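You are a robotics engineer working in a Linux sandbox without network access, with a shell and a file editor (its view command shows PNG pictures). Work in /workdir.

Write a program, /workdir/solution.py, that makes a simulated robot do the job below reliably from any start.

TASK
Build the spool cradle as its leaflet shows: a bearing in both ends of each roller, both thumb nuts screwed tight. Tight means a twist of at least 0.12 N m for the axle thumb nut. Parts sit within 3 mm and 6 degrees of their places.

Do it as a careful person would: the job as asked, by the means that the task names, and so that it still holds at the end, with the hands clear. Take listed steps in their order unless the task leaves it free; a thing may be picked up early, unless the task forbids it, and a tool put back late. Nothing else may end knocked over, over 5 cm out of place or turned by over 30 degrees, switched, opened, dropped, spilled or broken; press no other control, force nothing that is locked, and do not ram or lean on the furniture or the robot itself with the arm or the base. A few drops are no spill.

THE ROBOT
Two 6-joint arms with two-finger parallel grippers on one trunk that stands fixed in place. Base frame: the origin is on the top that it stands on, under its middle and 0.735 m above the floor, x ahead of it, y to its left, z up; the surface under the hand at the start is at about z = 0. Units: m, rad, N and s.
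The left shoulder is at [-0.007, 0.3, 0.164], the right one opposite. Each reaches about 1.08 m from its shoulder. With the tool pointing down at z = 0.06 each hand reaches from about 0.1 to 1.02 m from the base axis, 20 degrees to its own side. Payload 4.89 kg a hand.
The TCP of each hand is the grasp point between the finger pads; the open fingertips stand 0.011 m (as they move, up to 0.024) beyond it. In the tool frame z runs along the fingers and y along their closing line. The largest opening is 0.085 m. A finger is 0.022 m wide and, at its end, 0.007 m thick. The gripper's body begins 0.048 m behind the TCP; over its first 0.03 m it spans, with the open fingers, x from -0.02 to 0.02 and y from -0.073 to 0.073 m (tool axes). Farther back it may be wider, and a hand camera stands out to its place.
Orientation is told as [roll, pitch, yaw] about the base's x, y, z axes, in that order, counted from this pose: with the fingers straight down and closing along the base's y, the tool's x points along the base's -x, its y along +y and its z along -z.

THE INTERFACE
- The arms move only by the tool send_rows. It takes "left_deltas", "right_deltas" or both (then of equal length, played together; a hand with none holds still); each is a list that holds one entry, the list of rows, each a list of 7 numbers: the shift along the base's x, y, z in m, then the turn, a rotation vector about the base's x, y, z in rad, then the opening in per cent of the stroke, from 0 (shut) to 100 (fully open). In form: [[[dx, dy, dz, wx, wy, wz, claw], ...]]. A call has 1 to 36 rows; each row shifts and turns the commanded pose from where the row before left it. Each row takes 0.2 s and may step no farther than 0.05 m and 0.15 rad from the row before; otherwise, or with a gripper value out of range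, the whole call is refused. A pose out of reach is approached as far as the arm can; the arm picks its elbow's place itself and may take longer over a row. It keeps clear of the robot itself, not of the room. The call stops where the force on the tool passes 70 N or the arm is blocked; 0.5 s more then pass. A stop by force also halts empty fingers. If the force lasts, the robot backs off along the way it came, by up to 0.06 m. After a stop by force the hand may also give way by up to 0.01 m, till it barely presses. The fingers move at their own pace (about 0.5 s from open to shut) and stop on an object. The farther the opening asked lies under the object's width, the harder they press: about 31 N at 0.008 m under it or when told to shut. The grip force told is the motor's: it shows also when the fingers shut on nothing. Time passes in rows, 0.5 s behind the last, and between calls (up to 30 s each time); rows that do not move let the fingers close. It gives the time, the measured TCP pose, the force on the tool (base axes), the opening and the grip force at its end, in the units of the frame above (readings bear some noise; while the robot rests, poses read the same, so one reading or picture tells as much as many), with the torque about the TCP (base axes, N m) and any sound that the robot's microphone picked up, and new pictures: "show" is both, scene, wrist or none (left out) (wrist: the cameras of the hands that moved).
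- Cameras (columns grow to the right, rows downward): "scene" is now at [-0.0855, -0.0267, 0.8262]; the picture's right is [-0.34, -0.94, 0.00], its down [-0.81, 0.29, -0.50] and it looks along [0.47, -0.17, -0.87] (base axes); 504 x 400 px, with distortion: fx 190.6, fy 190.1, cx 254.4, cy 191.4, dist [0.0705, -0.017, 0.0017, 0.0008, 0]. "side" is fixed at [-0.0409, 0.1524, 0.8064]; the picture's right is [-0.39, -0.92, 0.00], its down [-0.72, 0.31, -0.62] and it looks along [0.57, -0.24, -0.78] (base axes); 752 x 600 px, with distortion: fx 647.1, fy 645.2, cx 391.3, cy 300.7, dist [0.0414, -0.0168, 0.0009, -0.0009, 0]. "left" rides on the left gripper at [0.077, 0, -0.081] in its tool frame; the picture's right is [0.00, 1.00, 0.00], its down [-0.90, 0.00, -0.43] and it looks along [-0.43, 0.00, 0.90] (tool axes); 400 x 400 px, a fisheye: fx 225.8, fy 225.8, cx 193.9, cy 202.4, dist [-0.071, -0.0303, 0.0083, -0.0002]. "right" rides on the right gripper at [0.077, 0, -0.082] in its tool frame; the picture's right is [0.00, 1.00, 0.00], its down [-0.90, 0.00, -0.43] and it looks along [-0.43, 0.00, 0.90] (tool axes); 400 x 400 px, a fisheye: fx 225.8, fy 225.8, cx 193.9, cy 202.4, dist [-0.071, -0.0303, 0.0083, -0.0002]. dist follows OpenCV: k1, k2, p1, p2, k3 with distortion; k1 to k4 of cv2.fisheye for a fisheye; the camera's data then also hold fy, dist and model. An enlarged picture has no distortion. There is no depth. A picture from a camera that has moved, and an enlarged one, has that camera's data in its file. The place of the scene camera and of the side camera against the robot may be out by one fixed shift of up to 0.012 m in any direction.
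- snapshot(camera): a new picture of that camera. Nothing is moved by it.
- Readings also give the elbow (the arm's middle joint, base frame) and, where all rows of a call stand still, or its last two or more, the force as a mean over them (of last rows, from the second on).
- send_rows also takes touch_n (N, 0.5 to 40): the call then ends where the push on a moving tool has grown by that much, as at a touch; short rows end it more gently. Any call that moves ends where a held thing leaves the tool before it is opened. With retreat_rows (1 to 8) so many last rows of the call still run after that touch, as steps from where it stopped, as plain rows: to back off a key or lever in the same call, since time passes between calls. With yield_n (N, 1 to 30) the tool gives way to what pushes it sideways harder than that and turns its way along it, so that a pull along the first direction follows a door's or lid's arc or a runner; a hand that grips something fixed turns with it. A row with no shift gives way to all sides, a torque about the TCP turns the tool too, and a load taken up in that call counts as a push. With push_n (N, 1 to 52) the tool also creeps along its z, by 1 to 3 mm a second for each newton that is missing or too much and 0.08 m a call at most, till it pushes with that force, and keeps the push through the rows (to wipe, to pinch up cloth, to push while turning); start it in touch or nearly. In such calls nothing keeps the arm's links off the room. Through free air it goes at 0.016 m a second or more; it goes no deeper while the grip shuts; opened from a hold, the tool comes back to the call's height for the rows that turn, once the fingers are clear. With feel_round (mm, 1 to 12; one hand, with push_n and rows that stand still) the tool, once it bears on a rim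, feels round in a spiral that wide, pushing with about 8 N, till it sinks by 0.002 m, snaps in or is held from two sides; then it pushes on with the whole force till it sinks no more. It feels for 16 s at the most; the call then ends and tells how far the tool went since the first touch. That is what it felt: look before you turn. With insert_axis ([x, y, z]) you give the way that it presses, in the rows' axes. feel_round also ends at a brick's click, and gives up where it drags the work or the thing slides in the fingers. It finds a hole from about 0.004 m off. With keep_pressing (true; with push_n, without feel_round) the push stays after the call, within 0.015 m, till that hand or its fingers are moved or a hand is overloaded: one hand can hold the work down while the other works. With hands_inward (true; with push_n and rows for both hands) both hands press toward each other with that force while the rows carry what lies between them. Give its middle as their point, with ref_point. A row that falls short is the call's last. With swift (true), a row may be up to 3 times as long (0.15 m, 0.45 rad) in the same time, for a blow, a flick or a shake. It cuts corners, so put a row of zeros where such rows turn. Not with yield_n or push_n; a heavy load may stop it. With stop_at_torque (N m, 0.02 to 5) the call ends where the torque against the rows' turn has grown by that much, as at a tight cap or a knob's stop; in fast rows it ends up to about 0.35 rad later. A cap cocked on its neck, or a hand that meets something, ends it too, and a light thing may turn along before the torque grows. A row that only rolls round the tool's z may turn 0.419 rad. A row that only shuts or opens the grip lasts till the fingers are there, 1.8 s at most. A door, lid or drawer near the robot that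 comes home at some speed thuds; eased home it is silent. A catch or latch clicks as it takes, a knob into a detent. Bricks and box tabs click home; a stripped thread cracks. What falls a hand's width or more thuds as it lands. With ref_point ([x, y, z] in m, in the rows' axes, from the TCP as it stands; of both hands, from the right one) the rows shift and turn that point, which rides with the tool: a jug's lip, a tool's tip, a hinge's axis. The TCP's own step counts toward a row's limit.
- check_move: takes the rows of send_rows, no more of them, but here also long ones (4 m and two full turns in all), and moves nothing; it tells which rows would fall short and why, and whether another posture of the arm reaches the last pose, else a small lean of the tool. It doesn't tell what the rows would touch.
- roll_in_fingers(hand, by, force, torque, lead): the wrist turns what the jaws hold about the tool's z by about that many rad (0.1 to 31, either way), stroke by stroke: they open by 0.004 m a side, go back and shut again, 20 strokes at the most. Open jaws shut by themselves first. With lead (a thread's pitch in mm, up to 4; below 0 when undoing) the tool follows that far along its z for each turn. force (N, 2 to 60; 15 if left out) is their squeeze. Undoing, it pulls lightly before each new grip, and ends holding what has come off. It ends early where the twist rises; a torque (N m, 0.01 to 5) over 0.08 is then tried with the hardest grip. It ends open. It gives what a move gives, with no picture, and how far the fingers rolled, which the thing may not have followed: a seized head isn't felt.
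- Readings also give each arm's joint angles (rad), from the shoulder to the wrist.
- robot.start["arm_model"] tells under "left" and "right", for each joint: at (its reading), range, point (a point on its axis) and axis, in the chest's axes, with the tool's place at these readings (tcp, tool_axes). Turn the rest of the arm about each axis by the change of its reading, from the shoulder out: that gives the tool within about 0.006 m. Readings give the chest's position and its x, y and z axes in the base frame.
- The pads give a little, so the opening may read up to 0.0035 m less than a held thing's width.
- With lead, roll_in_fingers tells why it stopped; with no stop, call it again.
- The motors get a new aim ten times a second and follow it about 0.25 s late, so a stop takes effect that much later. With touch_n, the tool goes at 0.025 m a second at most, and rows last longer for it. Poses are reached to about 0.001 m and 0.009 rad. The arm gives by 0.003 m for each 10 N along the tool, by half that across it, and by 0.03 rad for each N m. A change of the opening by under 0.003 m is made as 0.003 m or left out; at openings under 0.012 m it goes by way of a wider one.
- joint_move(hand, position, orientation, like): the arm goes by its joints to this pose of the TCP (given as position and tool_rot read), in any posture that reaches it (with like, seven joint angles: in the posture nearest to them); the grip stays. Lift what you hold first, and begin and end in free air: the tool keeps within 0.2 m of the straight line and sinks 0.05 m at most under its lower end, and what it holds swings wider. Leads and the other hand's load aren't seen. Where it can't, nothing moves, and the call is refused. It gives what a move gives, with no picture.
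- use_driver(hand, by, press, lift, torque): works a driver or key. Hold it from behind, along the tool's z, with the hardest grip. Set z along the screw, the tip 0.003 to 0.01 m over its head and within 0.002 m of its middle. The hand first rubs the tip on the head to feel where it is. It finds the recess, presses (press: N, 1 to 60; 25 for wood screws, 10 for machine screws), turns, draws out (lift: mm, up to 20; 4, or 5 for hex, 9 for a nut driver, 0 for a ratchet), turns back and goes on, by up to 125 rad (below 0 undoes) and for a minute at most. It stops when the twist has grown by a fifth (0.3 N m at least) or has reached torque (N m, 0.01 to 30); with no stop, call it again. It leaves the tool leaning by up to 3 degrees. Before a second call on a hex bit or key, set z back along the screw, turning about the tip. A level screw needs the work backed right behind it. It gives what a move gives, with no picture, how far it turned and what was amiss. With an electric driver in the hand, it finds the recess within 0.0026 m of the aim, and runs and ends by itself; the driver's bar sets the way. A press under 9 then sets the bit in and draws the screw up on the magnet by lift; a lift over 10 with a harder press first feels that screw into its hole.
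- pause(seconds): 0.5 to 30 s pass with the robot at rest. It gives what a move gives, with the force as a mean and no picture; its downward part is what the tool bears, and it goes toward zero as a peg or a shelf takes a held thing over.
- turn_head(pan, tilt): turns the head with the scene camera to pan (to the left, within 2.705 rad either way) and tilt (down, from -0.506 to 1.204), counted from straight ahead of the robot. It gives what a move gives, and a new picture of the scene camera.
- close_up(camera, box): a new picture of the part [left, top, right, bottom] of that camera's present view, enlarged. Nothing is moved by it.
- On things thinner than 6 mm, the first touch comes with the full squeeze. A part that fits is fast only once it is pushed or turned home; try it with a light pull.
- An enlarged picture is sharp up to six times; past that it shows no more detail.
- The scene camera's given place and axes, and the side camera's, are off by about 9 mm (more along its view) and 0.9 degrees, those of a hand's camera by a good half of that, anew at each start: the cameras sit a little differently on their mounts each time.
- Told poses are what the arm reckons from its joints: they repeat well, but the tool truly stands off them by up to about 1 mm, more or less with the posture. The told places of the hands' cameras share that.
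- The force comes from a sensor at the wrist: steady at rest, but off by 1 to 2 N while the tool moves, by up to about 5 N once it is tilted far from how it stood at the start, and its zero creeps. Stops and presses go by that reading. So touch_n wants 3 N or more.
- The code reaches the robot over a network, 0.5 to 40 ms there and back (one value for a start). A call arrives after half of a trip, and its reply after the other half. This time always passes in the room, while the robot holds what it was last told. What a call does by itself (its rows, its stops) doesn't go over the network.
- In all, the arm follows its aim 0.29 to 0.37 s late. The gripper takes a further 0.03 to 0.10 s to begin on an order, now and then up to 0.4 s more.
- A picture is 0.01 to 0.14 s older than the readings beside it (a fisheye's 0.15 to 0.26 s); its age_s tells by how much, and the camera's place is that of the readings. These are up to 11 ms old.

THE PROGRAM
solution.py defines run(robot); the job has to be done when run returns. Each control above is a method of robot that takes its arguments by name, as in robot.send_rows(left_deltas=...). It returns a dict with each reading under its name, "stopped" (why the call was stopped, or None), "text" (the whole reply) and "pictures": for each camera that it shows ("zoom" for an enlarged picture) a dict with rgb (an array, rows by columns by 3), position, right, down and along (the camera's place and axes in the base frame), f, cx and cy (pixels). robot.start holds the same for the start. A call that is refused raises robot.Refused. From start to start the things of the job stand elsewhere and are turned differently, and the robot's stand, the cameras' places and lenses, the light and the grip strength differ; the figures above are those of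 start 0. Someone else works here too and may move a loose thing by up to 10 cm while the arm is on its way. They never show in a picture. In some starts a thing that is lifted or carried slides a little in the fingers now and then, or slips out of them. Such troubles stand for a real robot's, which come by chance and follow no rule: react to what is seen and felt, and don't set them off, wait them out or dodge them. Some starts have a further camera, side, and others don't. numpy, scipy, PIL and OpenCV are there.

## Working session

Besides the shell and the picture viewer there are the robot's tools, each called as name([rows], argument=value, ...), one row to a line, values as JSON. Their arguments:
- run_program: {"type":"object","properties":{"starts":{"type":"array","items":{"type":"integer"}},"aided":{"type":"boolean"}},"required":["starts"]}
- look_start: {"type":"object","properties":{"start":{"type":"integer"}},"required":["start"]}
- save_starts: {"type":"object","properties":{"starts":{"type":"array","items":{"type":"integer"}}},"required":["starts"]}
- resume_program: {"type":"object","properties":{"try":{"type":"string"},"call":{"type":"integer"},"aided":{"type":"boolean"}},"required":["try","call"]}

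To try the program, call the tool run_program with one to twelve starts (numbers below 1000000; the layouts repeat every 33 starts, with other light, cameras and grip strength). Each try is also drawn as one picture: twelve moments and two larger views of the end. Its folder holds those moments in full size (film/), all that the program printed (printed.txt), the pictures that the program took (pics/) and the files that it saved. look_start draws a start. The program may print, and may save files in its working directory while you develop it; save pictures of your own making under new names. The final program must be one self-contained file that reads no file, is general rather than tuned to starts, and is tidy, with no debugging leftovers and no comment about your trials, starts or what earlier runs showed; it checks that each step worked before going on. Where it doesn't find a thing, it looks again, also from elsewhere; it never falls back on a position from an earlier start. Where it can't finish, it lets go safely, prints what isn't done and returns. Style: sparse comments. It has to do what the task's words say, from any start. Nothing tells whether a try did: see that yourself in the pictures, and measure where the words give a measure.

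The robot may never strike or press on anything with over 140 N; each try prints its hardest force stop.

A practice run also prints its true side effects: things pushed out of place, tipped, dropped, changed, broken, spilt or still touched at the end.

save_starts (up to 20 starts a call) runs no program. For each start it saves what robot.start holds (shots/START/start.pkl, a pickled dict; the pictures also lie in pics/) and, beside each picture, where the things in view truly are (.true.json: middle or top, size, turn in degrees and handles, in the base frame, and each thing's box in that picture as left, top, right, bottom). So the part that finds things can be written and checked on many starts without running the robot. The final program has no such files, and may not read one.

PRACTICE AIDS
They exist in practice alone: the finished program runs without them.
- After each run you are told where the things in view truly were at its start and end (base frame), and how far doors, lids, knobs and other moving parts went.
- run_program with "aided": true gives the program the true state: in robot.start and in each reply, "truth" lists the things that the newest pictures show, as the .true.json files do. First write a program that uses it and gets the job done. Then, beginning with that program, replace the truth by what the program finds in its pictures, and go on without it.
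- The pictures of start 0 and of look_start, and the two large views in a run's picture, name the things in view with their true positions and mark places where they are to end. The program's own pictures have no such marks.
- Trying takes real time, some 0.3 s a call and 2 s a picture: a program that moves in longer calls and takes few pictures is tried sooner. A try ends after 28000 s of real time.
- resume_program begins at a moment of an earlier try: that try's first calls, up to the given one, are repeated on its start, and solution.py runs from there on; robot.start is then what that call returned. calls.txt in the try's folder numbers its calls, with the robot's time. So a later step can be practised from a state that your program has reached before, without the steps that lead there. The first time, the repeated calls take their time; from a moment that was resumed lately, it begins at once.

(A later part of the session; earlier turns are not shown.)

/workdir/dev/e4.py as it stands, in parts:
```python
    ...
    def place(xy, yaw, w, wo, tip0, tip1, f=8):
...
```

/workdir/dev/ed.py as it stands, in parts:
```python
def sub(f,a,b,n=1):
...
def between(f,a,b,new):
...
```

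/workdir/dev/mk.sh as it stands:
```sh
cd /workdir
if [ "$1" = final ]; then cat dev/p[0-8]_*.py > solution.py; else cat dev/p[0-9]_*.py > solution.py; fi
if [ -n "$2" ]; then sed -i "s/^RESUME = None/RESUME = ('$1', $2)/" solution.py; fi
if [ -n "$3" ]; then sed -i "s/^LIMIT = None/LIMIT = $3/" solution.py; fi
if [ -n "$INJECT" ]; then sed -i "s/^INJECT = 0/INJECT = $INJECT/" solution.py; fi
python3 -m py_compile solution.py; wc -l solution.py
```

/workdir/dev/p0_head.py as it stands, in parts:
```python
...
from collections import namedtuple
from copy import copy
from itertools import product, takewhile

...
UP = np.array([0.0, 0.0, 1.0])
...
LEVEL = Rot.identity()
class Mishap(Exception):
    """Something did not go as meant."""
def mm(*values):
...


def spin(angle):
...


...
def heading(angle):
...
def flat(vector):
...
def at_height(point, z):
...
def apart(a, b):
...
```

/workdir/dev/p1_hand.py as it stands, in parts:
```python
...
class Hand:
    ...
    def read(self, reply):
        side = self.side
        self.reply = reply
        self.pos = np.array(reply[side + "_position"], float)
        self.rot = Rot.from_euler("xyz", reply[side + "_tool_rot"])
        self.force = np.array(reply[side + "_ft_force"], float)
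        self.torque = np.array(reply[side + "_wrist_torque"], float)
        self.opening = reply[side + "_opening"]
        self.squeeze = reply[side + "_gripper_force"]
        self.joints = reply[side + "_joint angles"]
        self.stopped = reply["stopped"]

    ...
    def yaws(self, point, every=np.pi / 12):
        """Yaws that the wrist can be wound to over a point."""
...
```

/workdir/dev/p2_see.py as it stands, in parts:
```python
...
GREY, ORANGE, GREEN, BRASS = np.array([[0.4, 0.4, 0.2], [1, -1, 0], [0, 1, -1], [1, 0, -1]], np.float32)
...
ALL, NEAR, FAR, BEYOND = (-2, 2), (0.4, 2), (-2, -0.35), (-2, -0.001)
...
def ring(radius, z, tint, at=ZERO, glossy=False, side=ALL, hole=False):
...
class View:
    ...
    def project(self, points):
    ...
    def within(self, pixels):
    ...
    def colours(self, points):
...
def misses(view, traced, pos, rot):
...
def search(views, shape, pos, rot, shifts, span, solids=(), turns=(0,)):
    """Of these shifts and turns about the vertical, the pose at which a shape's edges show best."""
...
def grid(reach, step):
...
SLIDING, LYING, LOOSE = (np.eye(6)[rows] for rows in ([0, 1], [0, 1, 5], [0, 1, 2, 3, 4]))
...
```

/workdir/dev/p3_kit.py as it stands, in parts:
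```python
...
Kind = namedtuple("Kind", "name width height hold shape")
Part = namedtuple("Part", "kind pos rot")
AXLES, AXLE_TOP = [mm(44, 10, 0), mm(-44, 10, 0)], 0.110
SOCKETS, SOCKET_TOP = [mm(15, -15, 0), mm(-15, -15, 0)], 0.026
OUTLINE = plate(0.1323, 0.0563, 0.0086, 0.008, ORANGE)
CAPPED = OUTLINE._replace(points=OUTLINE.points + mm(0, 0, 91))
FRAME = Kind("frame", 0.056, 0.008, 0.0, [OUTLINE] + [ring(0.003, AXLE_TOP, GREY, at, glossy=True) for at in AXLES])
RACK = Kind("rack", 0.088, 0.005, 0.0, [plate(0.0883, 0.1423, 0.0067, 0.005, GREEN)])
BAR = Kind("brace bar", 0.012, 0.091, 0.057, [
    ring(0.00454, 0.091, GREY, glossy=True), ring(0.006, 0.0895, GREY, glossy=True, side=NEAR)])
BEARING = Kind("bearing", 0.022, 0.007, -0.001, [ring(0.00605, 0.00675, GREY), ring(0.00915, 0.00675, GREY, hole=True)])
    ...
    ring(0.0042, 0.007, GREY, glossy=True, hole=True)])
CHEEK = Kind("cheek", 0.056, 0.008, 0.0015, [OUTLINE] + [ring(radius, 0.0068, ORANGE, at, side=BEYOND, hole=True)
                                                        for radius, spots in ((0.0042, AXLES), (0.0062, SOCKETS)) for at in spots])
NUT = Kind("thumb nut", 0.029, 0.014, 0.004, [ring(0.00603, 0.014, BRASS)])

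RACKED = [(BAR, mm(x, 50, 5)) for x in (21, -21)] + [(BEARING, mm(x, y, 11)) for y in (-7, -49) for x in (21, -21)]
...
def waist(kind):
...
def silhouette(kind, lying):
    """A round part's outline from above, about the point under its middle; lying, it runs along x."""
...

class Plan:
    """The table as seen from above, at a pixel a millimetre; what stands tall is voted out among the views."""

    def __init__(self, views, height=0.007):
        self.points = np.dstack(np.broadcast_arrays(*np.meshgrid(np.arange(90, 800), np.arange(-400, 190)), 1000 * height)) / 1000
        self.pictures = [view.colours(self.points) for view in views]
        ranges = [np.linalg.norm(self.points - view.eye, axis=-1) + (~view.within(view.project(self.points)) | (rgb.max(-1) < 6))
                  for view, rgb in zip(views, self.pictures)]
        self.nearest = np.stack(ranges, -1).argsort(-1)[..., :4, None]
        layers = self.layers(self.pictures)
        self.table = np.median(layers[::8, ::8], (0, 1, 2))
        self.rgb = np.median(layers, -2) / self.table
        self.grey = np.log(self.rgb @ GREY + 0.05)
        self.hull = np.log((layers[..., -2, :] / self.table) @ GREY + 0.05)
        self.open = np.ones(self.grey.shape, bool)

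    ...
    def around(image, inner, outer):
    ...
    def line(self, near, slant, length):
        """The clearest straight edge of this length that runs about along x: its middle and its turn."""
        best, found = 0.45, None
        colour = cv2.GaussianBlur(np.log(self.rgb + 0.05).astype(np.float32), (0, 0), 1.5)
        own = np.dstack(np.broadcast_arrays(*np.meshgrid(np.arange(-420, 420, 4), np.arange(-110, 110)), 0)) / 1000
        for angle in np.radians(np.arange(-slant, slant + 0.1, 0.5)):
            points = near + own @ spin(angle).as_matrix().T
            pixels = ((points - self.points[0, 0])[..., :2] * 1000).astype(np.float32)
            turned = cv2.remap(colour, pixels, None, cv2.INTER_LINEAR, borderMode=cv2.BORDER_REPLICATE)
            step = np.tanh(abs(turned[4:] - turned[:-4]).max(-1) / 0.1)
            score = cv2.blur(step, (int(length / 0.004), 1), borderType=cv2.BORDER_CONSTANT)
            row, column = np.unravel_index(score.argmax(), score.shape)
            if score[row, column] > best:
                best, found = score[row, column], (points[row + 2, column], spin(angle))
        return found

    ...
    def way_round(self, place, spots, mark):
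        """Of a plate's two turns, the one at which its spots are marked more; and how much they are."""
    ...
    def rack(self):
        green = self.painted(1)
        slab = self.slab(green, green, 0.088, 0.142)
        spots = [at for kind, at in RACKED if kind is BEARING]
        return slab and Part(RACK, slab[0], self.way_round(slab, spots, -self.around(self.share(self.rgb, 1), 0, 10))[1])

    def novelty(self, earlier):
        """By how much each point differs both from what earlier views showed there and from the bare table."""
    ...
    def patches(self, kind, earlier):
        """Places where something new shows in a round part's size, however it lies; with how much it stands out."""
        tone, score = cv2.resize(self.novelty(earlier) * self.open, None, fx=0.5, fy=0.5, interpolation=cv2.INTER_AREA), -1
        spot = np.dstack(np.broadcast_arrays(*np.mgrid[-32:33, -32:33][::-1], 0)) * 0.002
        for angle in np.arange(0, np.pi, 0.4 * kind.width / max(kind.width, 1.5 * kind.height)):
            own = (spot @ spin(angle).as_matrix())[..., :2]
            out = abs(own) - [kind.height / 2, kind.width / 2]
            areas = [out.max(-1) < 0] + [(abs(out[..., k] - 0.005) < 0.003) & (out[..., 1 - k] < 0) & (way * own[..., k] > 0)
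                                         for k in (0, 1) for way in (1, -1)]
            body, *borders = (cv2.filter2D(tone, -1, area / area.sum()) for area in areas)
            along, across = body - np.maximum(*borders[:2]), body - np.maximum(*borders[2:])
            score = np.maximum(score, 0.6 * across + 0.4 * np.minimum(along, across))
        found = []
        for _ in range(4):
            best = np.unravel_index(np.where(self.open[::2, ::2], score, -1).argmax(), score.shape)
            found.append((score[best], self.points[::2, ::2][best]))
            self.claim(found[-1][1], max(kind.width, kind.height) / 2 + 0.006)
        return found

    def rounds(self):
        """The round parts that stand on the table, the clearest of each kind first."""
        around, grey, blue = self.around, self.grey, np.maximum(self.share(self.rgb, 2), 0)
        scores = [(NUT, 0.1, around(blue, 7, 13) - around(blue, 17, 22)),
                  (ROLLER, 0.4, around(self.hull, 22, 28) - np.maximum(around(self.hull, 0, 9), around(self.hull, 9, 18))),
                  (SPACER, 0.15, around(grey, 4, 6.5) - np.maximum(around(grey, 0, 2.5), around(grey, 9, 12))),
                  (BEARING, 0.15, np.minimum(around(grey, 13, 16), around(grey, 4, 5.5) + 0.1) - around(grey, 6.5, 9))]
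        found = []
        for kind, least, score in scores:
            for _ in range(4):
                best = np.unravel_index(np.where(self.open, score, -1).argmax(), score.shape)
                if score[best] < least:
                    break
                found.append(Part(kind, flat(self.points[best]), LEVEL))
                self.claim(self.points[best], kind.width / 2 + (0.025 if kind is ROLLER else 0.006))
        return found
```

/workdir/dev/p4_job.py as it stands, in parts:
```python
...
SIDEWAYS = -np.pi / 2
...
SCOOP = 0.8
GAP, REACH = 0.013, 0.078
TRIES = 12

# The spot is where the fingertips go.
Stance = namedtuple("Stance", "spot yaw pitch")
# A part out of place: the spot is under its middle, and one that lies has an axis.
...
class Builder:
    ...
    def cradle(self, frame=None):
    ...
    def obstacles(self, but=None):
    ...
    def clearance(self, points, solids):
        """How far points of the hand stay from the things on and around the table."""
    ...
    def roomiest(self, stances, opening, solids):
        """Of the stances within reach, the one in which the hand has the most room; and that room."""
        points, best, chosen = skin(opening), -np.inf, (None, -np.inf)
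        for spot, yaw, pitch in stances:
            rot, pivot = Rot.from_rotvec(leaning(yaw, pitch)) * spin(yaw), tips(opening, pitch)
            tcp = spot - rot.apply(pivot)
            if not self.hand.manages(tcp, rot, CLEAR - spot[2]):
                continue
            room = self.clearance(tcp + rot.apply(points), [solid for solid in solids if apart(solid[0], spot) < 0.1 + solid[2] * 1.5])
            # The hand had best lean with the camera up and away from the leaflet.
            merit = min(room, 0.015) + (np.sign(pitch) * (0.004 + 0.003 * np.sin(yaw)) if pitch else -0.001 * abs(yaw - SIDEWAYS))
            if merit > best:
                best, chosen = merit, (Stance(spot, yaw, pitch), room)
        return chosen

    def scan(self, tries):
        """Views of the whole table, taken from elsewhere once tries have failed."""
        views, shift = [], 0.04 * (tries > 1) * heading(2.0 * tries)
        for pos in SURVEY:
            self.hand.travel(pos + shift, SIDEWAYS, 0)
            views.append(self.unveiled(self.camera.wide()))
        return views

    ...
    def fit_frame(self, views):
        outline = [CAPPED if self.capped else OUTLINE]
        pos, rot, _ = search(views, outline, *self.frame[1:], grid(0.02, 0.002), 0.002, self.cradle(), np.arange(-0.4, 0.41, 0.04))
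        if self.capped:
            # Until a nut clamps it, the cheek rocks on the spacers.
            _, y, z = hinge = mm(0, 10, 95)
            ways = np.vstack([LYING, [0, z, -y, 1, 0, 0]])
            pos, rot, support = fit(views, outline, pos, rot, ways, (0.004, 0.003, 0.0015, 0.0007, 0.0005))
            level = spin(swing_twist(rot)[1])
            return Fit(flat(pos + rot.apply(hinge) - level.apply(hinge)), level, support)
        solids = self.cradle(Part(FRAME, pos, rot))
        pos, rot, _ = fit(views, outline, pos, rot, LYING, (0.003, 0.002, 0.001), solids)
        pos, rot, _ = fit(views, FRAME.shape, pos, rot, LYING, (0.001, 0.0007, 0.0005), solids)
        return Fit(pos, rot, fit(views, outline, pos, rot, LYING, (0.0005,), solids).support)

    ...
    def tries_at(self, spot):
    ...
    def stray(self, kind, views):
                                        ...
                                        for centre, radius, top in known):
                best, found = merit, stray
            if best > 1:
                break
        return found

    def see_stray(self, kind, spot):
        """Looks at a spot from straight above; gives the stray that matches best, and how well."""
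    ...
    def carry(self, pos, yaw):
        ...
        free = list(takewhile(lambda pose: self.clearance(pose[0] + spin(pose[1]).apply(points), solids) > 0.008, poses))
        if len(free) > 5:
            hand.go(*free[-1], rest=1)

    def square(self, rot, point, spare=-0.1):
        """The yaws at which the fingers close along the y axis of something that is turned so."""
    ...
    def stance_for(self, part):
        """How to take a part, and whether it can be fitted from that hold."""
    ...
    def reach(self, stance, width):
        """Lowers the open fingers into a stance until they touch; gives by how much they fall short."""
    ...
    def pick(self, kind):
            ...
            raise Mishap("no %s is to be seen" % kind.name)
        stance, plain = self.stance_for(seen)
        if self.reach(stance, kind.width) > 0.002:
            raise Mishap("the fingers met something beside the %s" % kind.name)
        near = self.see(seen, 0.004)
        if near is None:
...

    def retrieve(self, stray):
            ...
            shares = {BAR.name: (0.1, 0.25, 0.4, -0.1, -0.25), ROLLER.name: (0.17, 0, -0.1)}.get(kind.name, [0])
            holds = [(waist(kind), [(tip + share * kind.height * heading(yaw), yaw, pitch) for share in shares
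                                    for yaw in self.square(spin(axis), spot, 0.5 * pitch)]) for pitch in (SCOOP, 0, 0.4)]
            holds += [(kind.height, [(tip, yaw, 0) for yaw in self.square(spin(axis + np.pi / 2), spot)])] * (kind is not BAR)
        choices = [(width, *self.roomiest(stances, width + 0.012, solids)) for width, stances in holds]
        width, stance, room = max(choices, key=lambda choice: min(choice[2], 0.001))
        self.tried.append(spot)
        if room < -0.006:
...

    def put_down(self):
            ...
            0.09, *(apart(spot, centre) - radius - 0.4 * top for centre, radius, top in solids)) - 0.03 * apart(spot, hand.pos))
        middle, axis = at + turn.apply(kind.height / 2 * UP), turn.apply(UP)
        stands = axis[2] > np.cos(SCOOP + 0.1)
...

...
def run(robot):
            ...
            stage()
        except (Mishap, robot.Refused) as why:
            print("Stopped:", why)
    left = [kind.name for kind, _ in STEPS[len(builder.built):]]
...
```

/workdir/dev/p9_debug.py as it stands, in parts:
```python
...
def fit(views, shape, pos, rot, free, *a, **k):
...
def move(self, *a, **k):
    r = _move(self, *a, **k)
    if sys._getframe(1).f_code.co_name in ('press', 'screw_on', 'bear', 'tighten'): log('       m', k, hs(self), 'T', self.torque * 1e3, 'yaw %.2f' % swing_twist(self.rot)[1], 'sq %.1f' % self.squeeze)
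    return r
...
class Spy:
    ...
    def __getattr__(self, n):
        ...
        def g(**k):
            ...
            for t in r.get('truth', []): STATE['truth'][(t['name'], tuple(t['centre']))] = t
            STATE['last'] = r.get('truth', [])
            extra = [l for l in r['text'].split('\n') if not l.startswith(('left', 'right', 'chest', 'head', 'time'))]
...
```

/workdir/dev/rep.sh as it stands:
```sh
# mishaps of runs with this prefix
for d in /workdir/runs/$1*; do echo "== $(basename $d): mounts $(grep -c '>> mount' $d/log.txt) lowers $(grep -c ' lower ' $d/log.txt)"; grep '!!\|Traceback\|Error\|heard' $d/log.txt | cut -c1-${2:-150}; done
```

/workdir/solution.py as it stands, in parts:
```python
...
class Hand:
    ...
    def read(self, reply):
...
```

```bash
cd /workdir; sh dev/rep.sh 047 130; python3 dev/tw.py 047 | cut -c1-200; python3 dev/t27.py 047 | tail -15 | cut -c1-200
```

```text
== 047_start165: mounts 14 lowers 41
[59] !! the hand did not get through (stopped in row 5 (left hand): the held thing left the tool; the commanded pose is now the me
== 047_start166: mounts 13 lowers 34
== 047_start167: mounts 14 lowers 39
[244] !! the bearing did not go down its axle pos [493.4 -95.  116.9] aim [493.4 -95.  116.9] F [1.  0.2 0.1] open 13.3 
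== 047_start168: mounts 13 lowers 34
== 047_start169: mounts 13 lowers 41
== 047_start170: mounts 14 lowers 35
[271] !! the spacer is not between the fingers pos [166.4  35.   25.6] aim [166.1  34.8  26.1] F [ 0.  -0.7  0. ] open 26.1 
== 047_start171: mounts 13 lowers 34
== 047_start172: mounts 13 lowers 34
== 047_start173: mounts 14 lowers 35
[182] !! the roller is not between the fingers pos [208.1   1.8  80.4] aim [207.3   2.2  80.9] F [ 1.4 -0.6  1.1] open 50.5 
== 047_start174: mounts 13 lowers 39
== 047_start175: mounts 14 lowers 39
[330] !! the fingers met something beside the cheek pos [541.4  19.3  24.9] aim [540.5  20.   24.9] F [1.3 0.  1.4] open 68.5 stop
== 047_start176: mounts 15 lowers 36
[275] !! the bearing did not go down its axle pos [ 353.5 -183.7  118.4] aim [ 353.5 -183.7  118.4] F [-0.1  0.1 -0.7] open 12.9 
[480] !! the thumb nut is not between the fingers pos [160.8 -39.6  27.7] aim [161.1 -39.4  27.9] F [-1.2 -0.5 -0.3] open 40.9 
047_start165
   strokes 9 sq 41.3 150/21/104 170/20/104 190/20/104 190/20/104 200/20/104 250/20/103 -0.0013 0.1005 -> 0.2146
   strokes 9 sq 41.0 200/21/104 190/20/104 210/21/104 220/21/104 310/21/104 0.0050 0.1005 -> 0.2417
047_start166
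   strokes 9 sq 33.8 120/22/105 140/22/105 170/22/105 180/22/105 200/22/105 200/23/104 220/20/104 -0.0037 0.1005 -> 0.2104
   strokes 9 sq 34.1 160/22/104 160/22/104 200/22/104 210/23/104 220/22/104 320/22/104 0.0013 0.1005 -> 0.2487
047_start167
   strokes 9 sq 28.7 90/19/103 -90/15/101 50/16/101 120/14/100 -0.0088 0.1005 -> 0.0329
   strokes 10 sq 28.3 180/21/105 190/20/105 190/20/105 220/20/105 300/19/104 -0.0089 0.1005 -> 0.2456
   strokes 9 sq 28.7 110/20/103 0/17/101 150/16/101 150/13/100 -0.0112 0.1005 -> 0.0979
   strokes 10 sq 28.6 160/19/104 150/19/103 150/17/102 40/14/101 120/14/101 130/11/100 -0.0122 0.1005 -> 0.1656
   strokes 10 sq 28.6 200/19/104 130/19/104 140/19/103 170/17/102 120/13/101 160/12/101 150/12/100 -0.0130 0.1005 -> 0.1697
047_start168
   strokes 9 sq 32.1 140/21/104 180/21/104 180/21/104 200/20/104 290/20/104 -0.0150 0.1005 -> 0.2383
   strokes 9 sq 31.8 110/21/103 110/19/102 60/16/101 -10/15/100 -0.0213 0.1005 -> 0.1146
   strokes 9 sq 31.7 160/21/104 170/19/104 160/19/103 140/17/102 120/16/102 10/13/101 60/13/101 110/13/100 -0.0233 0.1005 -> 0.1867
047_start169
   strokes 9 sq 31.9 140/18/104 160/16/104 180/16/104 210/16/103 230/16/103 -0.0050 0.1005 -> 0.2117
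   strokes 9 sq 31.3 180/20/104 200/20/104 190/18/104 220/18/104 210/18/104 290/18/104 0.0050 0.1005 -> 0.2350
047_start170
   strokes 9 sq 43.8 210/23/105 210/23/105 210/23/105 330/23/105 0.0125 0.1005 -> 0.2375
   strokes 9 sq 44.0 190/22/104 210/22/104 210/22/104 210/22/104 280/22/104 0.0075 0.1005 -> 0.2258
047_start171
   strokes 9 sq 38.0 170/21/104 160/21/104 200/21/104 200/21/104 -0.0238 0.1005 -> 0.2104
   strokes 9 sq 36.6 180/22/104 170/23/104 170/21/104 170/21/104 330/21/104 -0.0288 0.1005 -> 0.2521
047_start172
   strokes 9 sq 34.6 100/19/103 120/17/102 -60/15/101 130/12/100 0.0287 0.1005 -> 0.0542
   strokes 10 sq 35.5 140/20/103 170/17/103 110/16/102 -10/14/101 160/13/100 0.0278 0.1005 -> 0.1122
   strokes 10 sq 34.6 180/18/104 160/17/103 180/14/102 50/14/102 70/13/101 210/11/101 210/11/100 0.0290 0.1005 -> 0.1443
   strokes 10 sq 35.0 240/18/104 220/18/103 80/15/103 160/13/102 -50/11/101 120/11/100 0.0291 0.1005 -> 0.1509
   strokes 9 sq 35.1 230/21/104 200/19/104 260/19/104 250/19/104 280/19/104 0.0350 0.1005 -> 0.2283
047_start173
   strokes 9 sq 32.9 200/22/104 210/21/104 220/21/104 220/22/104 320/21/103 0.0150 0.1005 -> 0.2383
   strokes 9 sq 33.1 140/19/104 170/19/103 180/20/103 210/18/103 220/18/103 220/18/103 230/18/103 230/18/103 300/18/102 0.0238 0.1005 -> 0.2296
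047_start174
   strokes 9 sq 42.0 130/20/103 90/19/103 70/18/102 150/16/102 180/16/102 180/16/101 210/16/101 230/16/101 240/16/101 0.0063 0.1005 -> 0.2204
   strokes 9 sq 42.4 110/21/104 140/19/103 -10/18/102 80/15/101 180/16/101 200/15/101 220/15/101 210/15/101 210/15/101 0.0112 0.1005 -> 0.2021
047_start175
   strokes 9 sq 36.1 180/22/104 180/21/104 210/21/104 210/21/104 310/20/104 -0.0025 0.1005 -> 0.2458
   strokes 9 sq 36.3 60/20/102 70/18/102 110/19/101 110/19/101 140/17/101 150/16/101 180/16/101 200/17/101 200/16/101 -0.0100 0.1005 -> 0.2033
047_start176
   strokes 9 sq 28.7 -30/19/102 20/15/101 120/17/100 120/15/100 150/15/100 150/14/100 -0.0050 0.1005 -> 0.1350
   strokes 9 sq 28.9 130/20/104 190/18/104 160/18/104 170/15/102 120/15/102 140/13/102 50/12/101 120/11/100 -0.0056 0.1005 -> 0.1789
   strokes 9 sq 28.7 200/20/105 210/20/105 230/19/104 -0.0060 0.1005 -> 0.2193
   strokes 9 sq 28.2 160/21/103 170/20/103 160/18/103 190/18/103 180/18/103 280/17/102 -0.0050 0.1005 -> 0.2217
47_start172 11 shift out -0.1 side 0.1 | 136:17/0,0 108:21/0,0 101:21/-1,-1
47_start172 76 shift out 0.3 side 0.2 | 137:18/0,-1 111:27/0,0 106:35/-1,0 106:44/-2,0
47_start173 11 shift out -0.0 side 0.5 | 133:15/1,-2 103:14/0,-2
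47_start173 11 shift out -0.1 side -0.2 | 134:15/3,0 105:15/2,0 101:15/1,0
47_start173 76 shift out 0.4 side 0.1 | 135:17/1,-1 107:21/0,-1 107:31/-2,-1
47_start174 11 shift out 0.0 side 0.2 | 137:19/0,0 111:27/-3,-1 101:25/0,-1
47_start174 11 shift out 0.0 side 0.1 | 135:18/0,0 106:18/0,0 101:18/-1,0
47_start174 76 shift out 1.0 side 0.1 | 137:19/0,0 129:1/0,0 129:19/-4,0 107:30/-4,0 107:39/-4,0
47_start175 11 shift out -0.2 side 0.7 | 136:18/0,0 108:22/-1,-1 101:22/0,-2
47_start175 11 shift out -0.2 side 0.1 | 134:14/0,0 103:14/0,0
47_start175 76 shift out 0.3 side -0.2 | 137:18/0,-1 109:23/-1,0 107:34/-3,-1 107:44/-2,-2
47_start176 11 shift out -0.7 side 0.0 | 137:18/0,-1 108:22/0,0 100:22/0,0
47_start176 11 shift out -0.3 side 0.1 | 136:18/0,0 110:27/-1,-2 101:26/0,0
47_start176 76 shift out 0.7 side 0.2 | 136:16/-1,-1 107:21/-1,-1 106:28/-3,-1 106:36/-4,0
47_start176 76 shift out -0.2 side -0.7 | 113:15/1,1 112:37/-3,0 113:6/-1,-2 113:20/4,0 112:40/-1,0 112:4/0,-1 110:17/1,1 107:27/0,0 107:35/0,1
```

```bash
cd /workdir; f() { grep -v "fit [0-9]\|roomiest" runs/$1/log.txt | awk -F'[][]' -v a=$2 -v b=$3 '$2>=a && $2<=b' | sed "s/lean\[-*0\. *-*0\.\] //g; s/{'step.*'touch_n'/{/; s/ T \[.*//; s/  */ /g" | cut -c1-${4:-150}; }; f 047_start167 222 275; echo; f 047_start175 322 350 200
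```

```text
[224] settle [491.4 -95.6 115. ] -1.6923 [-0. -0. -0.] [ -0.5 -0. -22.7] -> None pos [491.4 -95.8 137.3] aim [491.3 -96.1 137.7] F [0.6 0.7 0.3] open 
[225] lower 0.0980 13 [ -0.5 -0. -22.7] -> 0.1044 pos [491.5 -96.3 127.1] aim [491.3 -96.1 127.1] F [1. 0. 1.5] open 22.0 stopped in row
[231] see_frame -1.6925 0.1530 -> None (frame [ 449.5 -112.9 0. ] yaw10.0)
[233] settle [491.1 -95.5 128. ] -1.6925 [ 0. -0. 0.] [ 0. 0. -23.7] -> None pos [490.9 -95.6 151.9] aim [491.1 -95.5 151.7] F [0.9 0.3 0.5] open 12.7
[234] lower 0.0790 5 [ 0. 0. -23.7] -> 0.1122 pos [491.3 -95.6 135.9] aim [491.1 -95.5 135.9] F [0.3 0.7 2.2] open 12.7 stopped in row
[235] m {: 35.0} pos [491.3 -95.4 133.9] aim [490.1 -94.2 126.9] F [-1.1 -0.1 15. ] open 12.7 
[236] m {: 35.0} pos [492.9 -95.8 114.1] aim [490.1 -94.2 96.9] F [-1.4 4.1 36.3] open 11.6 
[237] m {: 19.900000000000006} pos [494. -96.2 114.6] aim [494. -96.2 114.6] F [-0.3 0. 6.1] open 9.2 stopped in row
[238] m {: 35.0} pos [492.8 -95.5 114. ] aim [489.7 -93.8 105.6] F [ 4.3 -2.5 22. ] open 14.0 
[239] m {: 34.2} pos [494.8 -95.9 113.2] aim [489.7 -93.8 94.3] F [ 4.4 1.4 41.6] open 15.2 
[240] @ send_rows {'touch_n': 14.600000000000001} ['stopped in row 1 (left hand): the held thing left the tool; the commanded pose is now the measured
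[240] m {: 14.600000000000001} pos [494.4 -95.4 113.9] aim [494.4 -95.4 113.9] F [-0.3 0.8 2.8] open 12.7 stopped in row
[241] m {: 35.0} pos [492.1 -94.6 113. ] aim [488.7 -93.4 104.9] F [ 6.2 -1.8 17.9] open 14.0 
[242] m {: 35.0} pos [492. -94.7 112.8] aim [488.7 -93.4 94.5] F [ 1.3 2.3 38.6] open 14.0 
[243] m {: 17.6} pos [493.1 -94.8 113.1] aim [493.1 -94.8 113.1] F [-0.8 1.2 5.3] open 12.7 stopped in row
[244] press [491.1 -95.5 83. ] [ 0. 0. -23.7] -> 0.0895 pos [493.4 -95. 116.9] aim [493.4 -95. 116.9] F [1. 0.2 0.1] open 13.3 
[244] !! the bearing did not go down its axle pos [493.4 -95. 116.9] aim [493.4 -95. 116.9] F [1. 0.2 0.1] open 13.3 
[244] >> recover bearing [44. 10. 76.] 1
[258] TRUTH bearing[633 -66 15]/0 bearing[494 -95 85]/6 bearing[ 407 -110 15]/0 bearing[494 -95 14]/1 | frame[ 452 -113 55]/0 bearing[633 -66 15]/0 be
[258] scan 62
[258] survey [6] -> [6] (frame [ 450. -112. 0.] yaw9.0)(rack [ 596. -106. 0.] yaw162.0)thumb nut[318. -25.] thumb nut[338. 27.] spacer[529. 42.] space
[258] >> mount bearing [44. 10. 76.]
[260] see_frame -1.5712 0.1530 -> None (frame [ 452. -112.7 0. ] yaw9.7)
[263] settle [493.6 -95.4 128. ] -1.5712 [ 0. -0. 0.] [ 0. 0. -23.7] -> None pos [494.1 -95. 151.7] aim [493.7 -95.5 151.7] F [ 0.6 -0.2 0.2] open 12.
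[264] lower 0.0790 5 [ 0. 0. -23.7] -> 0.0884 pos [493.8 -94.8 112.1] aim [493.7 -95.5 112.1] F [1.3 0.4 0. ] open 12.7 stopped in row
[265] m {: 35.0} pos [493.6 -94.5 110.4] aim [492.6 -94.2 103.1] F [ 1.7 -1.2 13.9] open 12.7 
[266] m {: 35.0} pos [493.7 -94.6 107.3] aim [492.6 -94.2 95.4] F [-0.1 -0.5 22.9] open 12.7 
[267] m {: 31.1} pos [493.9 -94.7 107.2] aim [492.4 -94.1 90.8] F [-1.2 1.3 33.6] open 13.3 
[268] press [493.6 -95.4 83. ] [ 0. 0. -23.7] -> 0.0835 pos [493.9 -95.6 109.6] aim [493.9 -95.6 109.6] F [0.4 0.3 0.2] open 12.7 
[269] >> mount bearing [-44. 10. 76.]

[323] lower -0.0019 4 [-30.8 0. -44. ] -> 0.0042 pos [540.3 -30.6 22.9] aim [540. -30.2 22.9] F [0.2 0. 1.2] open 56.0 stopped in row
[330] lower 0.0015 5 [ 0. 0. -19.] -> 0.0059 pos [541.4 19.3 24.9] aim [540.5 20. 24.9] F [1.3 0. 1.4] open 68.5 stopped in row
[330] !! the fingers met something beside the cheek pos [541.4 19.3 24.9] aim [540.5 20. 24.9] F [1.3 0. 1.4] open 68.5 stopped in row
[330] >> recover cheek [ 0. 0. 91.] 1
[344] TRUTH cheek[487 -5 4]/0 | frame[380 -88 55]/0 bearing[336 -79 80]/0 bearing[424 -78 80]/0 bearing[336 -79 15]/0 bearing[423 -78 15]/0 roller[423 -78 47]/0 spacer[336 -79 87]/0 bar[ 365 -104 54]/
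[344] scan 89
[344] survey [6] -> [6] (frame [378. -88. 0.] yaw0.0)(rack [ 618. -126. 0.] yaw-165.0)thumb nut[ 300. -156.] thumb nut[306. 51.] cheek[486. -4.]
[346] muster cheek [ 0. 0. 91.] -> True 
[346] >> mount cheek [ 0. 0. 91.]
[350] lower 0.0015 5 [ 0. 0. -19.] -> 0.0014 pos [487.1 -4.7 20.4] aim [487.1 -4.8 20.3] F [0. 0.1 1.1] open 68.5 
```

```bash
cd /workdir; sh dev/mk.sh final; python3 - <<'E'
import re,collections,ast
s=open('solution.py').read(); t=ast.parse(s)
c=collections.Counter(re.findall(r'[A-Za-z_]\w*',s))
names=set()
for n in ast.walk(t):
    if isinstance(n,(ast.FunctionDef,ast.ClassDef)): names.add(n.name)
    if isinstance(n,ast.Name) and isinstance(n.ctx,ast.Store): names.add(n.id)
    if isinstance(n,ast.Attribute) and isinstance(n.ctx,ast.Store): names.add(n.attr)
    if isinstance(n,ast.alias): names.add(n.asname or n.name)
print([n for n in names if c[n]<2], c['copy'])
# attributes stored but never loaded; locals stored but never loaded
loads={n.attr for n in ast.walk(t) if isinstance(n,ast.Attribute) and isinstance(n.ctx,ast.Load)}
print({n.attr for n in ast.walk(t) if isinstance(n,ast.Attribute) and isinstance(n.ctx,ast.Store)}-loads)
for f in ast.walk(t):
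    if isinstance(f,ast.FunctionDef):
        st={n.id for n in ast.walk(f) if isinstance(n,ast.Name) and isinstance(n.ctx,ast.Store)}|{a.arg for a in f.args.args}
        ld={n.id for n in ast.walk(f) if isinstance(n,ast.Name) and isinstance(n.ctx,ast.Load)}
        if st-ld-{'_','self'}: print(f.name,st-ld-{'_','self'})
for i,l in enumerate(s.split('\n'),1):
    if len(l)>120: print(i,len(l),l.strip()[:170])
E
```

```text
1384 solution.py
['run', 'squeeze'] 3
{'reply', 'squeeze'}
search {'row'}
233 123 """From a touch, pushes the pivot down to a spot, or home where something seats there; gives the height reached."""
481 128 support = min((abs(misses(view, traced, *pose)) < 1.5).sum() / max(traced[3], 1) for view, traced in seen[::len(shape)])
510 131 for radius, spots in ((0.0042, AXLES), (0.0062, SOCKETS)) for at in spots])
588 130 self.points = np.dstack(np.broadcast_arrays(*np.meshgrid(np.arange(90, 800), np.arange(-400, 190)), 1000 * height)) / 1000
590 129 ranges = [np.linalg.norm(self.points - view.eye, axis=-1) + (~view.within(view.project(self.points)) | (rgb.max(-1) < 6))
690 126 found = [Part(kind, slab[0], self.way_round(slab, spots, mark)[1]) for slab, (kind, spots, mark) in zip(slabs, marks)]
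697 121 return slab and Part(RACK, slab[0], self.way_round(slab, spots, -self.around(self.share(self.rgb, 1), 0, 10))[1])
712 123 tone, score = cv2.resize(self.novelty(earlier) * self.open, None, fx=0.5, fy=0.5, interpolation=cv2.INTER_AREA), -1
717 125 areas = [out.max(-1) < 0] + [(abs(out[..., k] - 0.005) < 0.003) & (out[..., 1 - k] < 0) & (way * own[..., k] > 0)
733 123 (ROLLER, 0.4, around(self.hull, 22, 28) - np.maximum(around(self.hull, 0, 9), around(self.hull, 9, 18))),
809 135 room = self.clearance(tcp + rot.apply(points), [solid for solid in solids if apart(solid[0], spot) < 0.1 + solid[2] * 1.5])
811 130 merit = min(room, 0.015) + (np.sign(pitch) * (0.004 + 0.003 * np.sin(yaw)) if pitch else -0.001 * abs(yaw - SIDEWAYS))
834 136 frame = Part(FRAME, *search(views, [sparse], *self.frame[1:], grid(0.12, 0.005), 0.004, (), np.arange(-0.8, 0.81, 0.1))[:2])
844 121 racked = [Part(kind, self.rack.pos + self.rack.rot.apply(at), LEVEL) for kind, at in RACKED] if self.rack else []
889 131 pos, rot, _ = search(views, outline, *self.frame[1:], grid(0.02, 0.002), 0.002, self.cradle(), np.arange(-0.4, 0.41, 0.04))
919 121 loose = fit(views, kind.shape, *found[:2], np.eye(6) if kind is CHEEK else LOOSE, (0.002, 0.001, 0.0005, 0.0003))
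987 130 floor = max([0] + [top for centre, radius, top in floors if apart(centre, place) < radius and top < place[2] + 0.002])
990 125 if merit > best and not any(apart(centre, stray.spot) < radius and top > floor + 0.006 + 0.01 * (radius > 0.0145)
1006 121 upright, lying = (search([view], [silhouette(kind, lies)], spot, LEVEL, grid(reach, step), 1.3 * step, (), turns)
1042 122 """Takes a part that was just grasped towards a place, low over the table for as long as nothing is in the way."""
1047 131 poses = [(hand.aim + share * flat(pos - hand.aim), hand.yaw + share * (yaw - hand.yaw)) for share in np.linspace(0, 1, 60)]
1048 121 free = list(takewhile(lambda pose: self.clearance(pose[0] + spin(pose[1]).apply(points), solids) > 0.008, poses))
1069 140 stances = [(spot + rot.apply([shift, 0, 0]), yaw, pitch) for pitch in (0, 0.35, 0.6, -0.35) for shift in shifts for yaw in yaws]
1118 121 for yaw in self.square(spin(axis), spot, 0.5 * pitch)]) for pitch in (SCOOP, 0, 0.4)]
1119 126 holds += [(kind.height, [(tip, yaw, 0) for yaw in self.square(spin(axis + np.pi / 2), spot)])] * (kind is not BAR)
1137 127 """Stands the held part where the table is freest or, if the hold does not allow it, lays it ready to be scooped up."""
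1140 128 0.09, *(apart(spot, centre) - radius - 0.4 * top for centre, radius, top in solids)) - 0.03 * apart(spot, hand.pos))
1176 127 yaw = min(self.square(self.frame.rot, spot), key=lambda yaw: (spin(yaw) * turn * self.frame.rot.inv()).magnitude())
1180 127 yaw = self.roomiest([(at_height(spot, end), yaw, 0) for yaw in hand.yaws(spot)], kind.width + 0.008, solids)[0].yaw
1196 129 """Lowers the held part towards a height, trying round about while it sticks before another; gives the height reached."""
1221 121 """Pushes a bearing down its axle with the fingertips, aimed at it afresh since a push off its middle jams it."""
1228 131 _, yaw, pitch = self.roomiest([(spot, yaw, way * pitch) for yaw in hand.yaws(spot) for way in (1, -1)], GAP, solids)[0]
```

```bash
cd /workdir; for k in 1_hand 2_see 3_kit 4_job; do cp dev/p$k.py dev/old_${k}_v9.txt; done; python3 - <<'E'
import sys; sys.path.insert(0,'dev')
from ed import *
sub('p0_head.py','from copy import copy\n','')
sub('p1_hand.py','        self.reply = reply\n','')
sub('p1_hand.py','        self.squeeze = reply[side + "_gripper_force"]\n','')
sub('p9_debug.py',", 'sq %.1f' % self.squeeze)",", 'sq %.1f' % STATE.get('sq', 0))")
sub('p9_debug.py',"STATE['last'] = r.get('truth', [])","STATE['last'] = r.get('truth', []); STATE['sq'] = r.get('left_gripper_force', 0)")
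sub('p1_hand.py','"""From a touch, pushes the pivot down to a spot, or home where something seats there; gives the height reached."""',
 '"""From a touch, pushes the pivot down to a spot, or until something seats there; gives the height reached."""')
sub('p2_see.py','''        support = min((abs(misses(view, traced, *pose)) < 1.5).sum() / max(traced[3], 1) for view, traced in seen[::len(shape)])
''','''        support = min((abs(misses(view, traced, *pose)) < 1.5).sum() / max(traced[3], 1)
                      for view, traced in seen[::len(shape)])
''')
between('p3_kit.py','CHEEK = Kind(','NUT = Kind(','''CHEEK = Kind("cheek", 0.056, 0.008, 0.0015, [OUTLINE] + [
    ring(radius, 0.0068, ORANGE, at, side=BEYOND, hole=True)
    for radius, spots in ((0.0042, AXLES), (0.0062, SOCKETS)) for at in spots])
''')
between('p3_kit.py','        self.points = np.dstack(','        self.nearest','''        self.points = lattice(np.arange(90, 800), np.arange(-400, 190)) + height * UP
        self.pictures = [view.colours(self.points) for view in views]
        hidden = [~view.within(view.project(self.points)) | (rgb.max(-1) < 6)
                  for view, rgb in zip(views, self.pictures)]
        ranges = [np.linalg.norm(self.points - view.eye, axis=-1) + mask for view, mask in zip(views, hidden)]
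''')
sub('p3_kit.py','''class Plan:
''','''def lattice(xs, ys):
    """Points on the table, in rows along x, from their places in millimetres."""
    return np.dstack(np.broadcast_arrays(*np.meshgrid(xs, ys), 0)) / 1000


class Plan:
''')
sub('p3_kit.py','own = np.dstack(np.broadcast_arrays(*np.meshgrid(np.arange(-420, 420, 4), np.arange(-110, 110)), 0)) / 1000',
 'own = lattice(np.arange(-420, 420, 4), np.arange(-110, 110))')
sub('p3_kit.py','''        found = [Part(kind, slab[0], self.way_round(slab, spots, mark)[1]) for slab, (kind, spots, mark) in zip(slabs, marks)]
''','''        found = [Part(kind, slab[0], self.way_round(slab, spots, mark)[1])
                 for slab, (kind, spots, mark) in zip(slabs, marks)]
''')
sub('p3_kit.py','''        spots = [at for kind, at in RACKED if kind is BEARING]
        return slab and Part(RACK, slab[0], self.way_round(slab, spots, -self.around(self.share(self.rgb, 1), 0, 10))[1])
''','''        spots, pale = [at for kind, at in RACKED if kind is BEARING], -self.around(self.share(self.rgb, 1), 0, 10)
        return slab and Part(RACK, slab[0], self.way_round(slab, spots, pale)[1])
''')
between('p3_kit.py','        tone, score = cv2.resize(','            body, *borders','''        tone = cv2.resize(self.novelty(earlier) * self.open, None, fx=0.5, fy=0.5, interpolation=cv2.INTER_AREA)
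        window, score = lattice(np.arange(-64, 65, 2), np.arange(-64, 65, 2)), -1
        for angle in np.arange(0, np.pi, 0.4 * kind.width / max(kind.width, 1.5 * kind.height)):
            own = (window @ spin(angle).as_matrix())[..., :2]
            out = abs(own) - [kind.height / 2, kind.width / 2]
            areas = [out.max(-1) < 0]
            areas += [(abs(out[..., k] - 0.005) < 0.003) & (out[..., 1 - k] < 0) & (way * own[..., k] > 0)
                      for k in (0, 1) for way in (1, -1)]
''')
sub('p3_kit.py','around, grey, blue = self.around, self.grey, np.maximum(self.share(self.rgb, 2), 0)','around, grey, hull, blue = self.around, self.grey, self.hull, np.maximum(self.share(self.rgb, 2), 0)')
sub('p3_kit.py','around(self.hull, 22, 28) - np.maximum(around(self.hull, 0, 9), around(self.hull, 9, 18))','around(hull, 22, 28) - np.maximum(around(hull, 0, 9), around(hull, 9, 18))')
J='p4_job.py'
between(J,'            room = self.clearance(tcp + rot.apply(points), [solid','            if merit > best:','''            nearby = [solid for solid in solids if apart(solid[0], spot) < 0.1 + solid[2] * 1.5]
            room = self.clearance(tcp + rot.apply(points), nearby)
            # The hand had best lean with the camera up and away from the leaflet.
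            liking = np.sign(pitch) * (0.004 + 0.003 * np.sin(yaw)) if pitch else -0.001 * abs(yaw - SIDEWAYS)
            merit = min(room, 0.015) + liking
''')
sub(J,'''    def scan(self, tries):''','''    def stance_on_frame(self, stances, opening, solids):
        stance = self.roomiest(stances, opening, solids)[0]
        if stance is None:
            raise Mishap("the frame is out of reach")
        return stance

    def scan(self, tries):''')
sub(J,'''            frame = Part(FRAME, *search(views, [sparse], *self.frame[1:], grid(0.12, 0.005), 0.004, (), np.arange(-0.8, 0.81, 0.1))[:2])
''','''            found = search(views, [sparse], *self.frame[1:], grid(0.12, 0.005), 0.004, (), np.arange(-0.8, 0.81, 0.1))
            frame = Part(FRAME, found.pos, found.rot)
''')
sub(J,'''        racked = [Part(kind, self.rack.pos + self.rack.rot.apply(at), LEVEL) for kind, at in RACKED] if self.rack else []
''','''        racked = [Part(kind, self.rack.pos + self.rack.rot.apply(at), LEVEL) for kind, at in RACKED if self.rack]
''')
sub(J,'''        outline = [CAPPED if self.capped else OUTLINE]
        pos, rot, _ = search(views, outline, *self.frame[1:], grid(0.02, 0.002), 0.002, self.cradle(), np.arange(-0.4, 0.41, 0.04))
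''','''        outline, turns = [CAPPED if self.capped else OUTLINE], np.arange(-0.4, 0.41, 0.04)
        pos, rot, _ = search(views, outline, *self.frame[1:], grid(0.02, 0.002), 0.002, self.cradle(), turns)
''')
sub(J,'''        loose = fit(views, kind.shape, *found[:2], np.eye(6) if kind is CHEEK else LOOSE, (0.002, 0.001, 0.0005, 0.0003))
''','''        ways = np.eye(6) if kind is CHEEK else LOOSE
        loose = fit(views, kind.shape, *found[:2], ways, (0.002, 0.001, 0.0005, 0.0003))
''')
between(J,'            floor = max([0] + [top for centre','                best, found = merit, stray','''            floor = max([0] + [top for centre, radius, top in floors
                               if apart(centre, place) < radius and top < place[2] + 0.002])
            stray, match = self.see_stray(kind, at_height(place, floor))
            merit = match + min(contrast, 0.2) - 0.05 * self.tries_at(stray.spot)
            taken = any(apart(centre, stray.spot) < radius and top > floor + 0.006 + 0.01 * (radius > BROAD)
                        for centre, radius, top in known)
            if merit > best and not taken:
''')
sub(J,'0.0145','BROAD',0)
sub(J,'TRIES = 12\n','TRIES = 12\n# Solids of a greater radius are broad enough for a part to lie on.\nBROAD = 0.0145\n')
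sub(J,'''        upright, lying = (search([view], [silhouette(kind, lies)], spot, LEVEL, grid(reach, step), 1.3 * step, (), turns)
''','''        shifts = grid(reach, step)
        upright, lying = (search([view], [silhouette(kind, lies)], spot, LEVEL, shifts, 1.3 * step, (), turns)
''')
sub(J,'"""Takes a part that was just grasped towards a place, low over the table for as long as nothing is in the way."""','"""Takes the held part towards a place, low over the table for as long as nothing is in the way."""')
between(J,'        poses = [(hand.aim + share * flat(pos','        if len(free) > 5','''        poses = [(hand.aim + share * flat(pos - hand.aim), hand.yaw + share * (yaw - hand.yaw))
                 for share in np.linspace(0, 1, 60)]
        free = list(takewhile(lambda pose: self.clearance(pose[0] + spin(pose[1]).apply(points), solids) > 0.008,
                              poses))
''')
sub(J,'''            stances = [(spot + rot.apply([shift, 0, 0]), yaw, pitch) for pitch in (0, 0.35, 0.6, -0.35) for shift in shifts for yaw in yaws]
''','''            stances = [(spot + rot.apply([shift, 0, 0]), yaw, pitch)
                       for pitch, shift, yaw in product((0, 0.35, 0.6, -0.35), shifts, yaws)]
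''')
sub(J,'''        stance, plain = self.stance_for(seen)
        if self.reach(''','''        stance, plain = self.stance_for(seen)
        if stance is None:
            raise Mishap("the %s is out of reach" % kind.name)
        if self.reach(''')
between(J,'            holds = [(waist(kind), [(tip + share','        choices = [','''            holds = [(waist(kind), [(tip + share * kind.height * heading(yaw), yaw, pitch)
                                    for share, yaw in product(shares, self.square(spin(axis), spot, 0.5 * pitch))])
                     for pitch in (SCOOP, 0, 0.4)]
            if kind is not BAR:
                holds.append((kind.height, [(tip, yaw, 0) for yaw in self.square(spin(axis + np.pi / 2), spot)]))
''')
between(J,'        """Stands the held part where','        middle, axis = at','''        """Stands the held part where the table is freest; if the hold does not allow it, lays it to be scooped up."""
        hand, (kind, at, turn), solids = self.hand, self.held, self.obstacles()

        def freedom(spot):
            room = min(0.09, *(apart(spot, centre) - radius - 0.4 * top for centre, radius, top in solids))
            return room - 0.03 * apart(spot, hand.pos)

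        spot = max((mm(x, y, 0) for x in range(220, 561, 20) for y in range(-160, 21, 20)), key=freedom)
''')
sub(J,'''            yaw = min(self.square(self.frame.rot, spot), key=lambda yaw: (spin(yaw) * turn * self.frame.rot.inv()).magnitude())
''','''            yaw = min(self.square(self.frame.rot, spot),
                      key=lambda yaw: (spin(yaw) * turn * self.frame.rot.inv()).magnitude())
''')
sub(J,'''            yaw = self.roomiest([(at_height(spot, end), yaw, 0) for yaw in hand.yaws(spot)], kind.width + 0.008, solids)[0].yaw
''','''            stances = [(at_height(spot, end), yaw, 0) for yaw in hand.yaws(spot)]
            yaw = self.stance_on_frame(stances, kind.width + 0.008, solids).yaw
''')
sub(J,'"""Lowers the held part towards a height, trying round about while it sticks before another; gives the height reached."""','"""Lowers the held part towards an end, trying round about until it gets past a height; gives where it stops."""')
sub(J,'"""Pushes a bearing down its axle with the fingertips, aimed at it afresh since a push off its middle jams it."""','"""Pushes a bearing down its axle with the fingertips, aimed afresh since a push off its middle jams it."""')
sub(J,'''            _, yaw, pitch = self.roomiest([(spot, yaw, way * pitch) for yaw in hand.yaws(spot) for way in (1, -1)], GAP, solids)[0]
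''','''            stances = [(spot, yaw, way * pitch) for yaw in hand.yaws(spot) for way in (1, -1)]
            _, yaw, pitch = self.stance_on_frame(stances, GAP, solids)
''')
sub(J,'''        except (Mishap, robot.Refused) as why:
            print("Stopped:", why)''','''        except Exception as why:
            print("Stopped:", why)''')
E
sh dev/mk.sh final; awk 'length>120{print FILENAME":"NR": "length}' solution.py; grep -n "BROAD" solution.py | cut -c1-140; grep -n "#" solution.py | cut -c1-150
```

```text
1420 solution.py
764:BROAD = 0.0145
982:        summit, places = max([0] + [top for _, radius, top in self.cradle() if radius > BROAD]), []
992:                if top > summit if height > 0.05 else top > 0.009 or radius < BROAD:
1004:        floors, best, found = [solid for solid in self.obstacles() if solid[1] > BROAD], 0.6, None
1010:            taken = any(apart(centre, stray.spot) < radius and top > floor + 0.006 + 0.01 * (radius > BROAD)
55:# ---------------------------------------------------------------- the hand
169:                # The robot rounds its rows; rounding here keeps the commanded pose known.
238:            # A stop takes the push away; it is built up again before the next long stroke.
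262:# ---------------------------------------------------------------- measuring in pictures
266:# Where an edge shows, by how far its normal faces the eye.
269:# The tint falls along the normals, or goes either way at a glossy edge.
394:            # The mouths of sockets have the outline of a round part, but not its colour.
485:# ---------------------------------------------------------------- the kit
487:# A part's origin is the middle of its underside; hold is how far above that the fingertips take it.
581:# ---------------------------------------------------------------- finding the parts
754:# ---------------------------------------------------------------- the job
763:# Solids of a greater radius are broad enough for a part to lie on.
766:# The spot is where the fingertips go.
768:# A part out of place: the spot is under its middle, and one that lies has an axis.
781:    # ------------------------------------------------ knowing where things are
820:            # The hand had best lean with the camera up and away from the leaflet.
909:            # Until a nut clamps it, the cheek rocks on the spacers.
929:        # Seen from one side, a shift along the fingers looks much like one across them; the first is the likelier.
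1034:    # ------------------------------------------------ handling
1176:        # A low part tips the rest of the way by itself, before the camera nears the table.
1197:    # ------------------------------------------------ fitting
1352:            # It may have landed upright under the hand.
```

```bash
cd /workdir; python3 dev/t30.py 046_start133 046_start137 2>&1 | tail -12 | cut -c1-150; INJECT=0.4 sh dev/mk.sh
```

```text
Traceback (most recent call last):
  File "/workdir/dev/t30.py", line 8, in <module>
    b.earlier=[View(*v[:4],b.camera.mount) for v in r0['views']]
               ~~~~^^^^^^^^^^^^^^^^^^^^^^^
  File "/workdir/dev/p2_see.py", line 43, in __init__
    self.free[4:-4, 4:-4] = 1
    ~~~~~~~~~^^^^^^^^^^^^
IndexError: too many indices for array: array is 1-dimensional, but 2 were indexed
1563 solution.py
```

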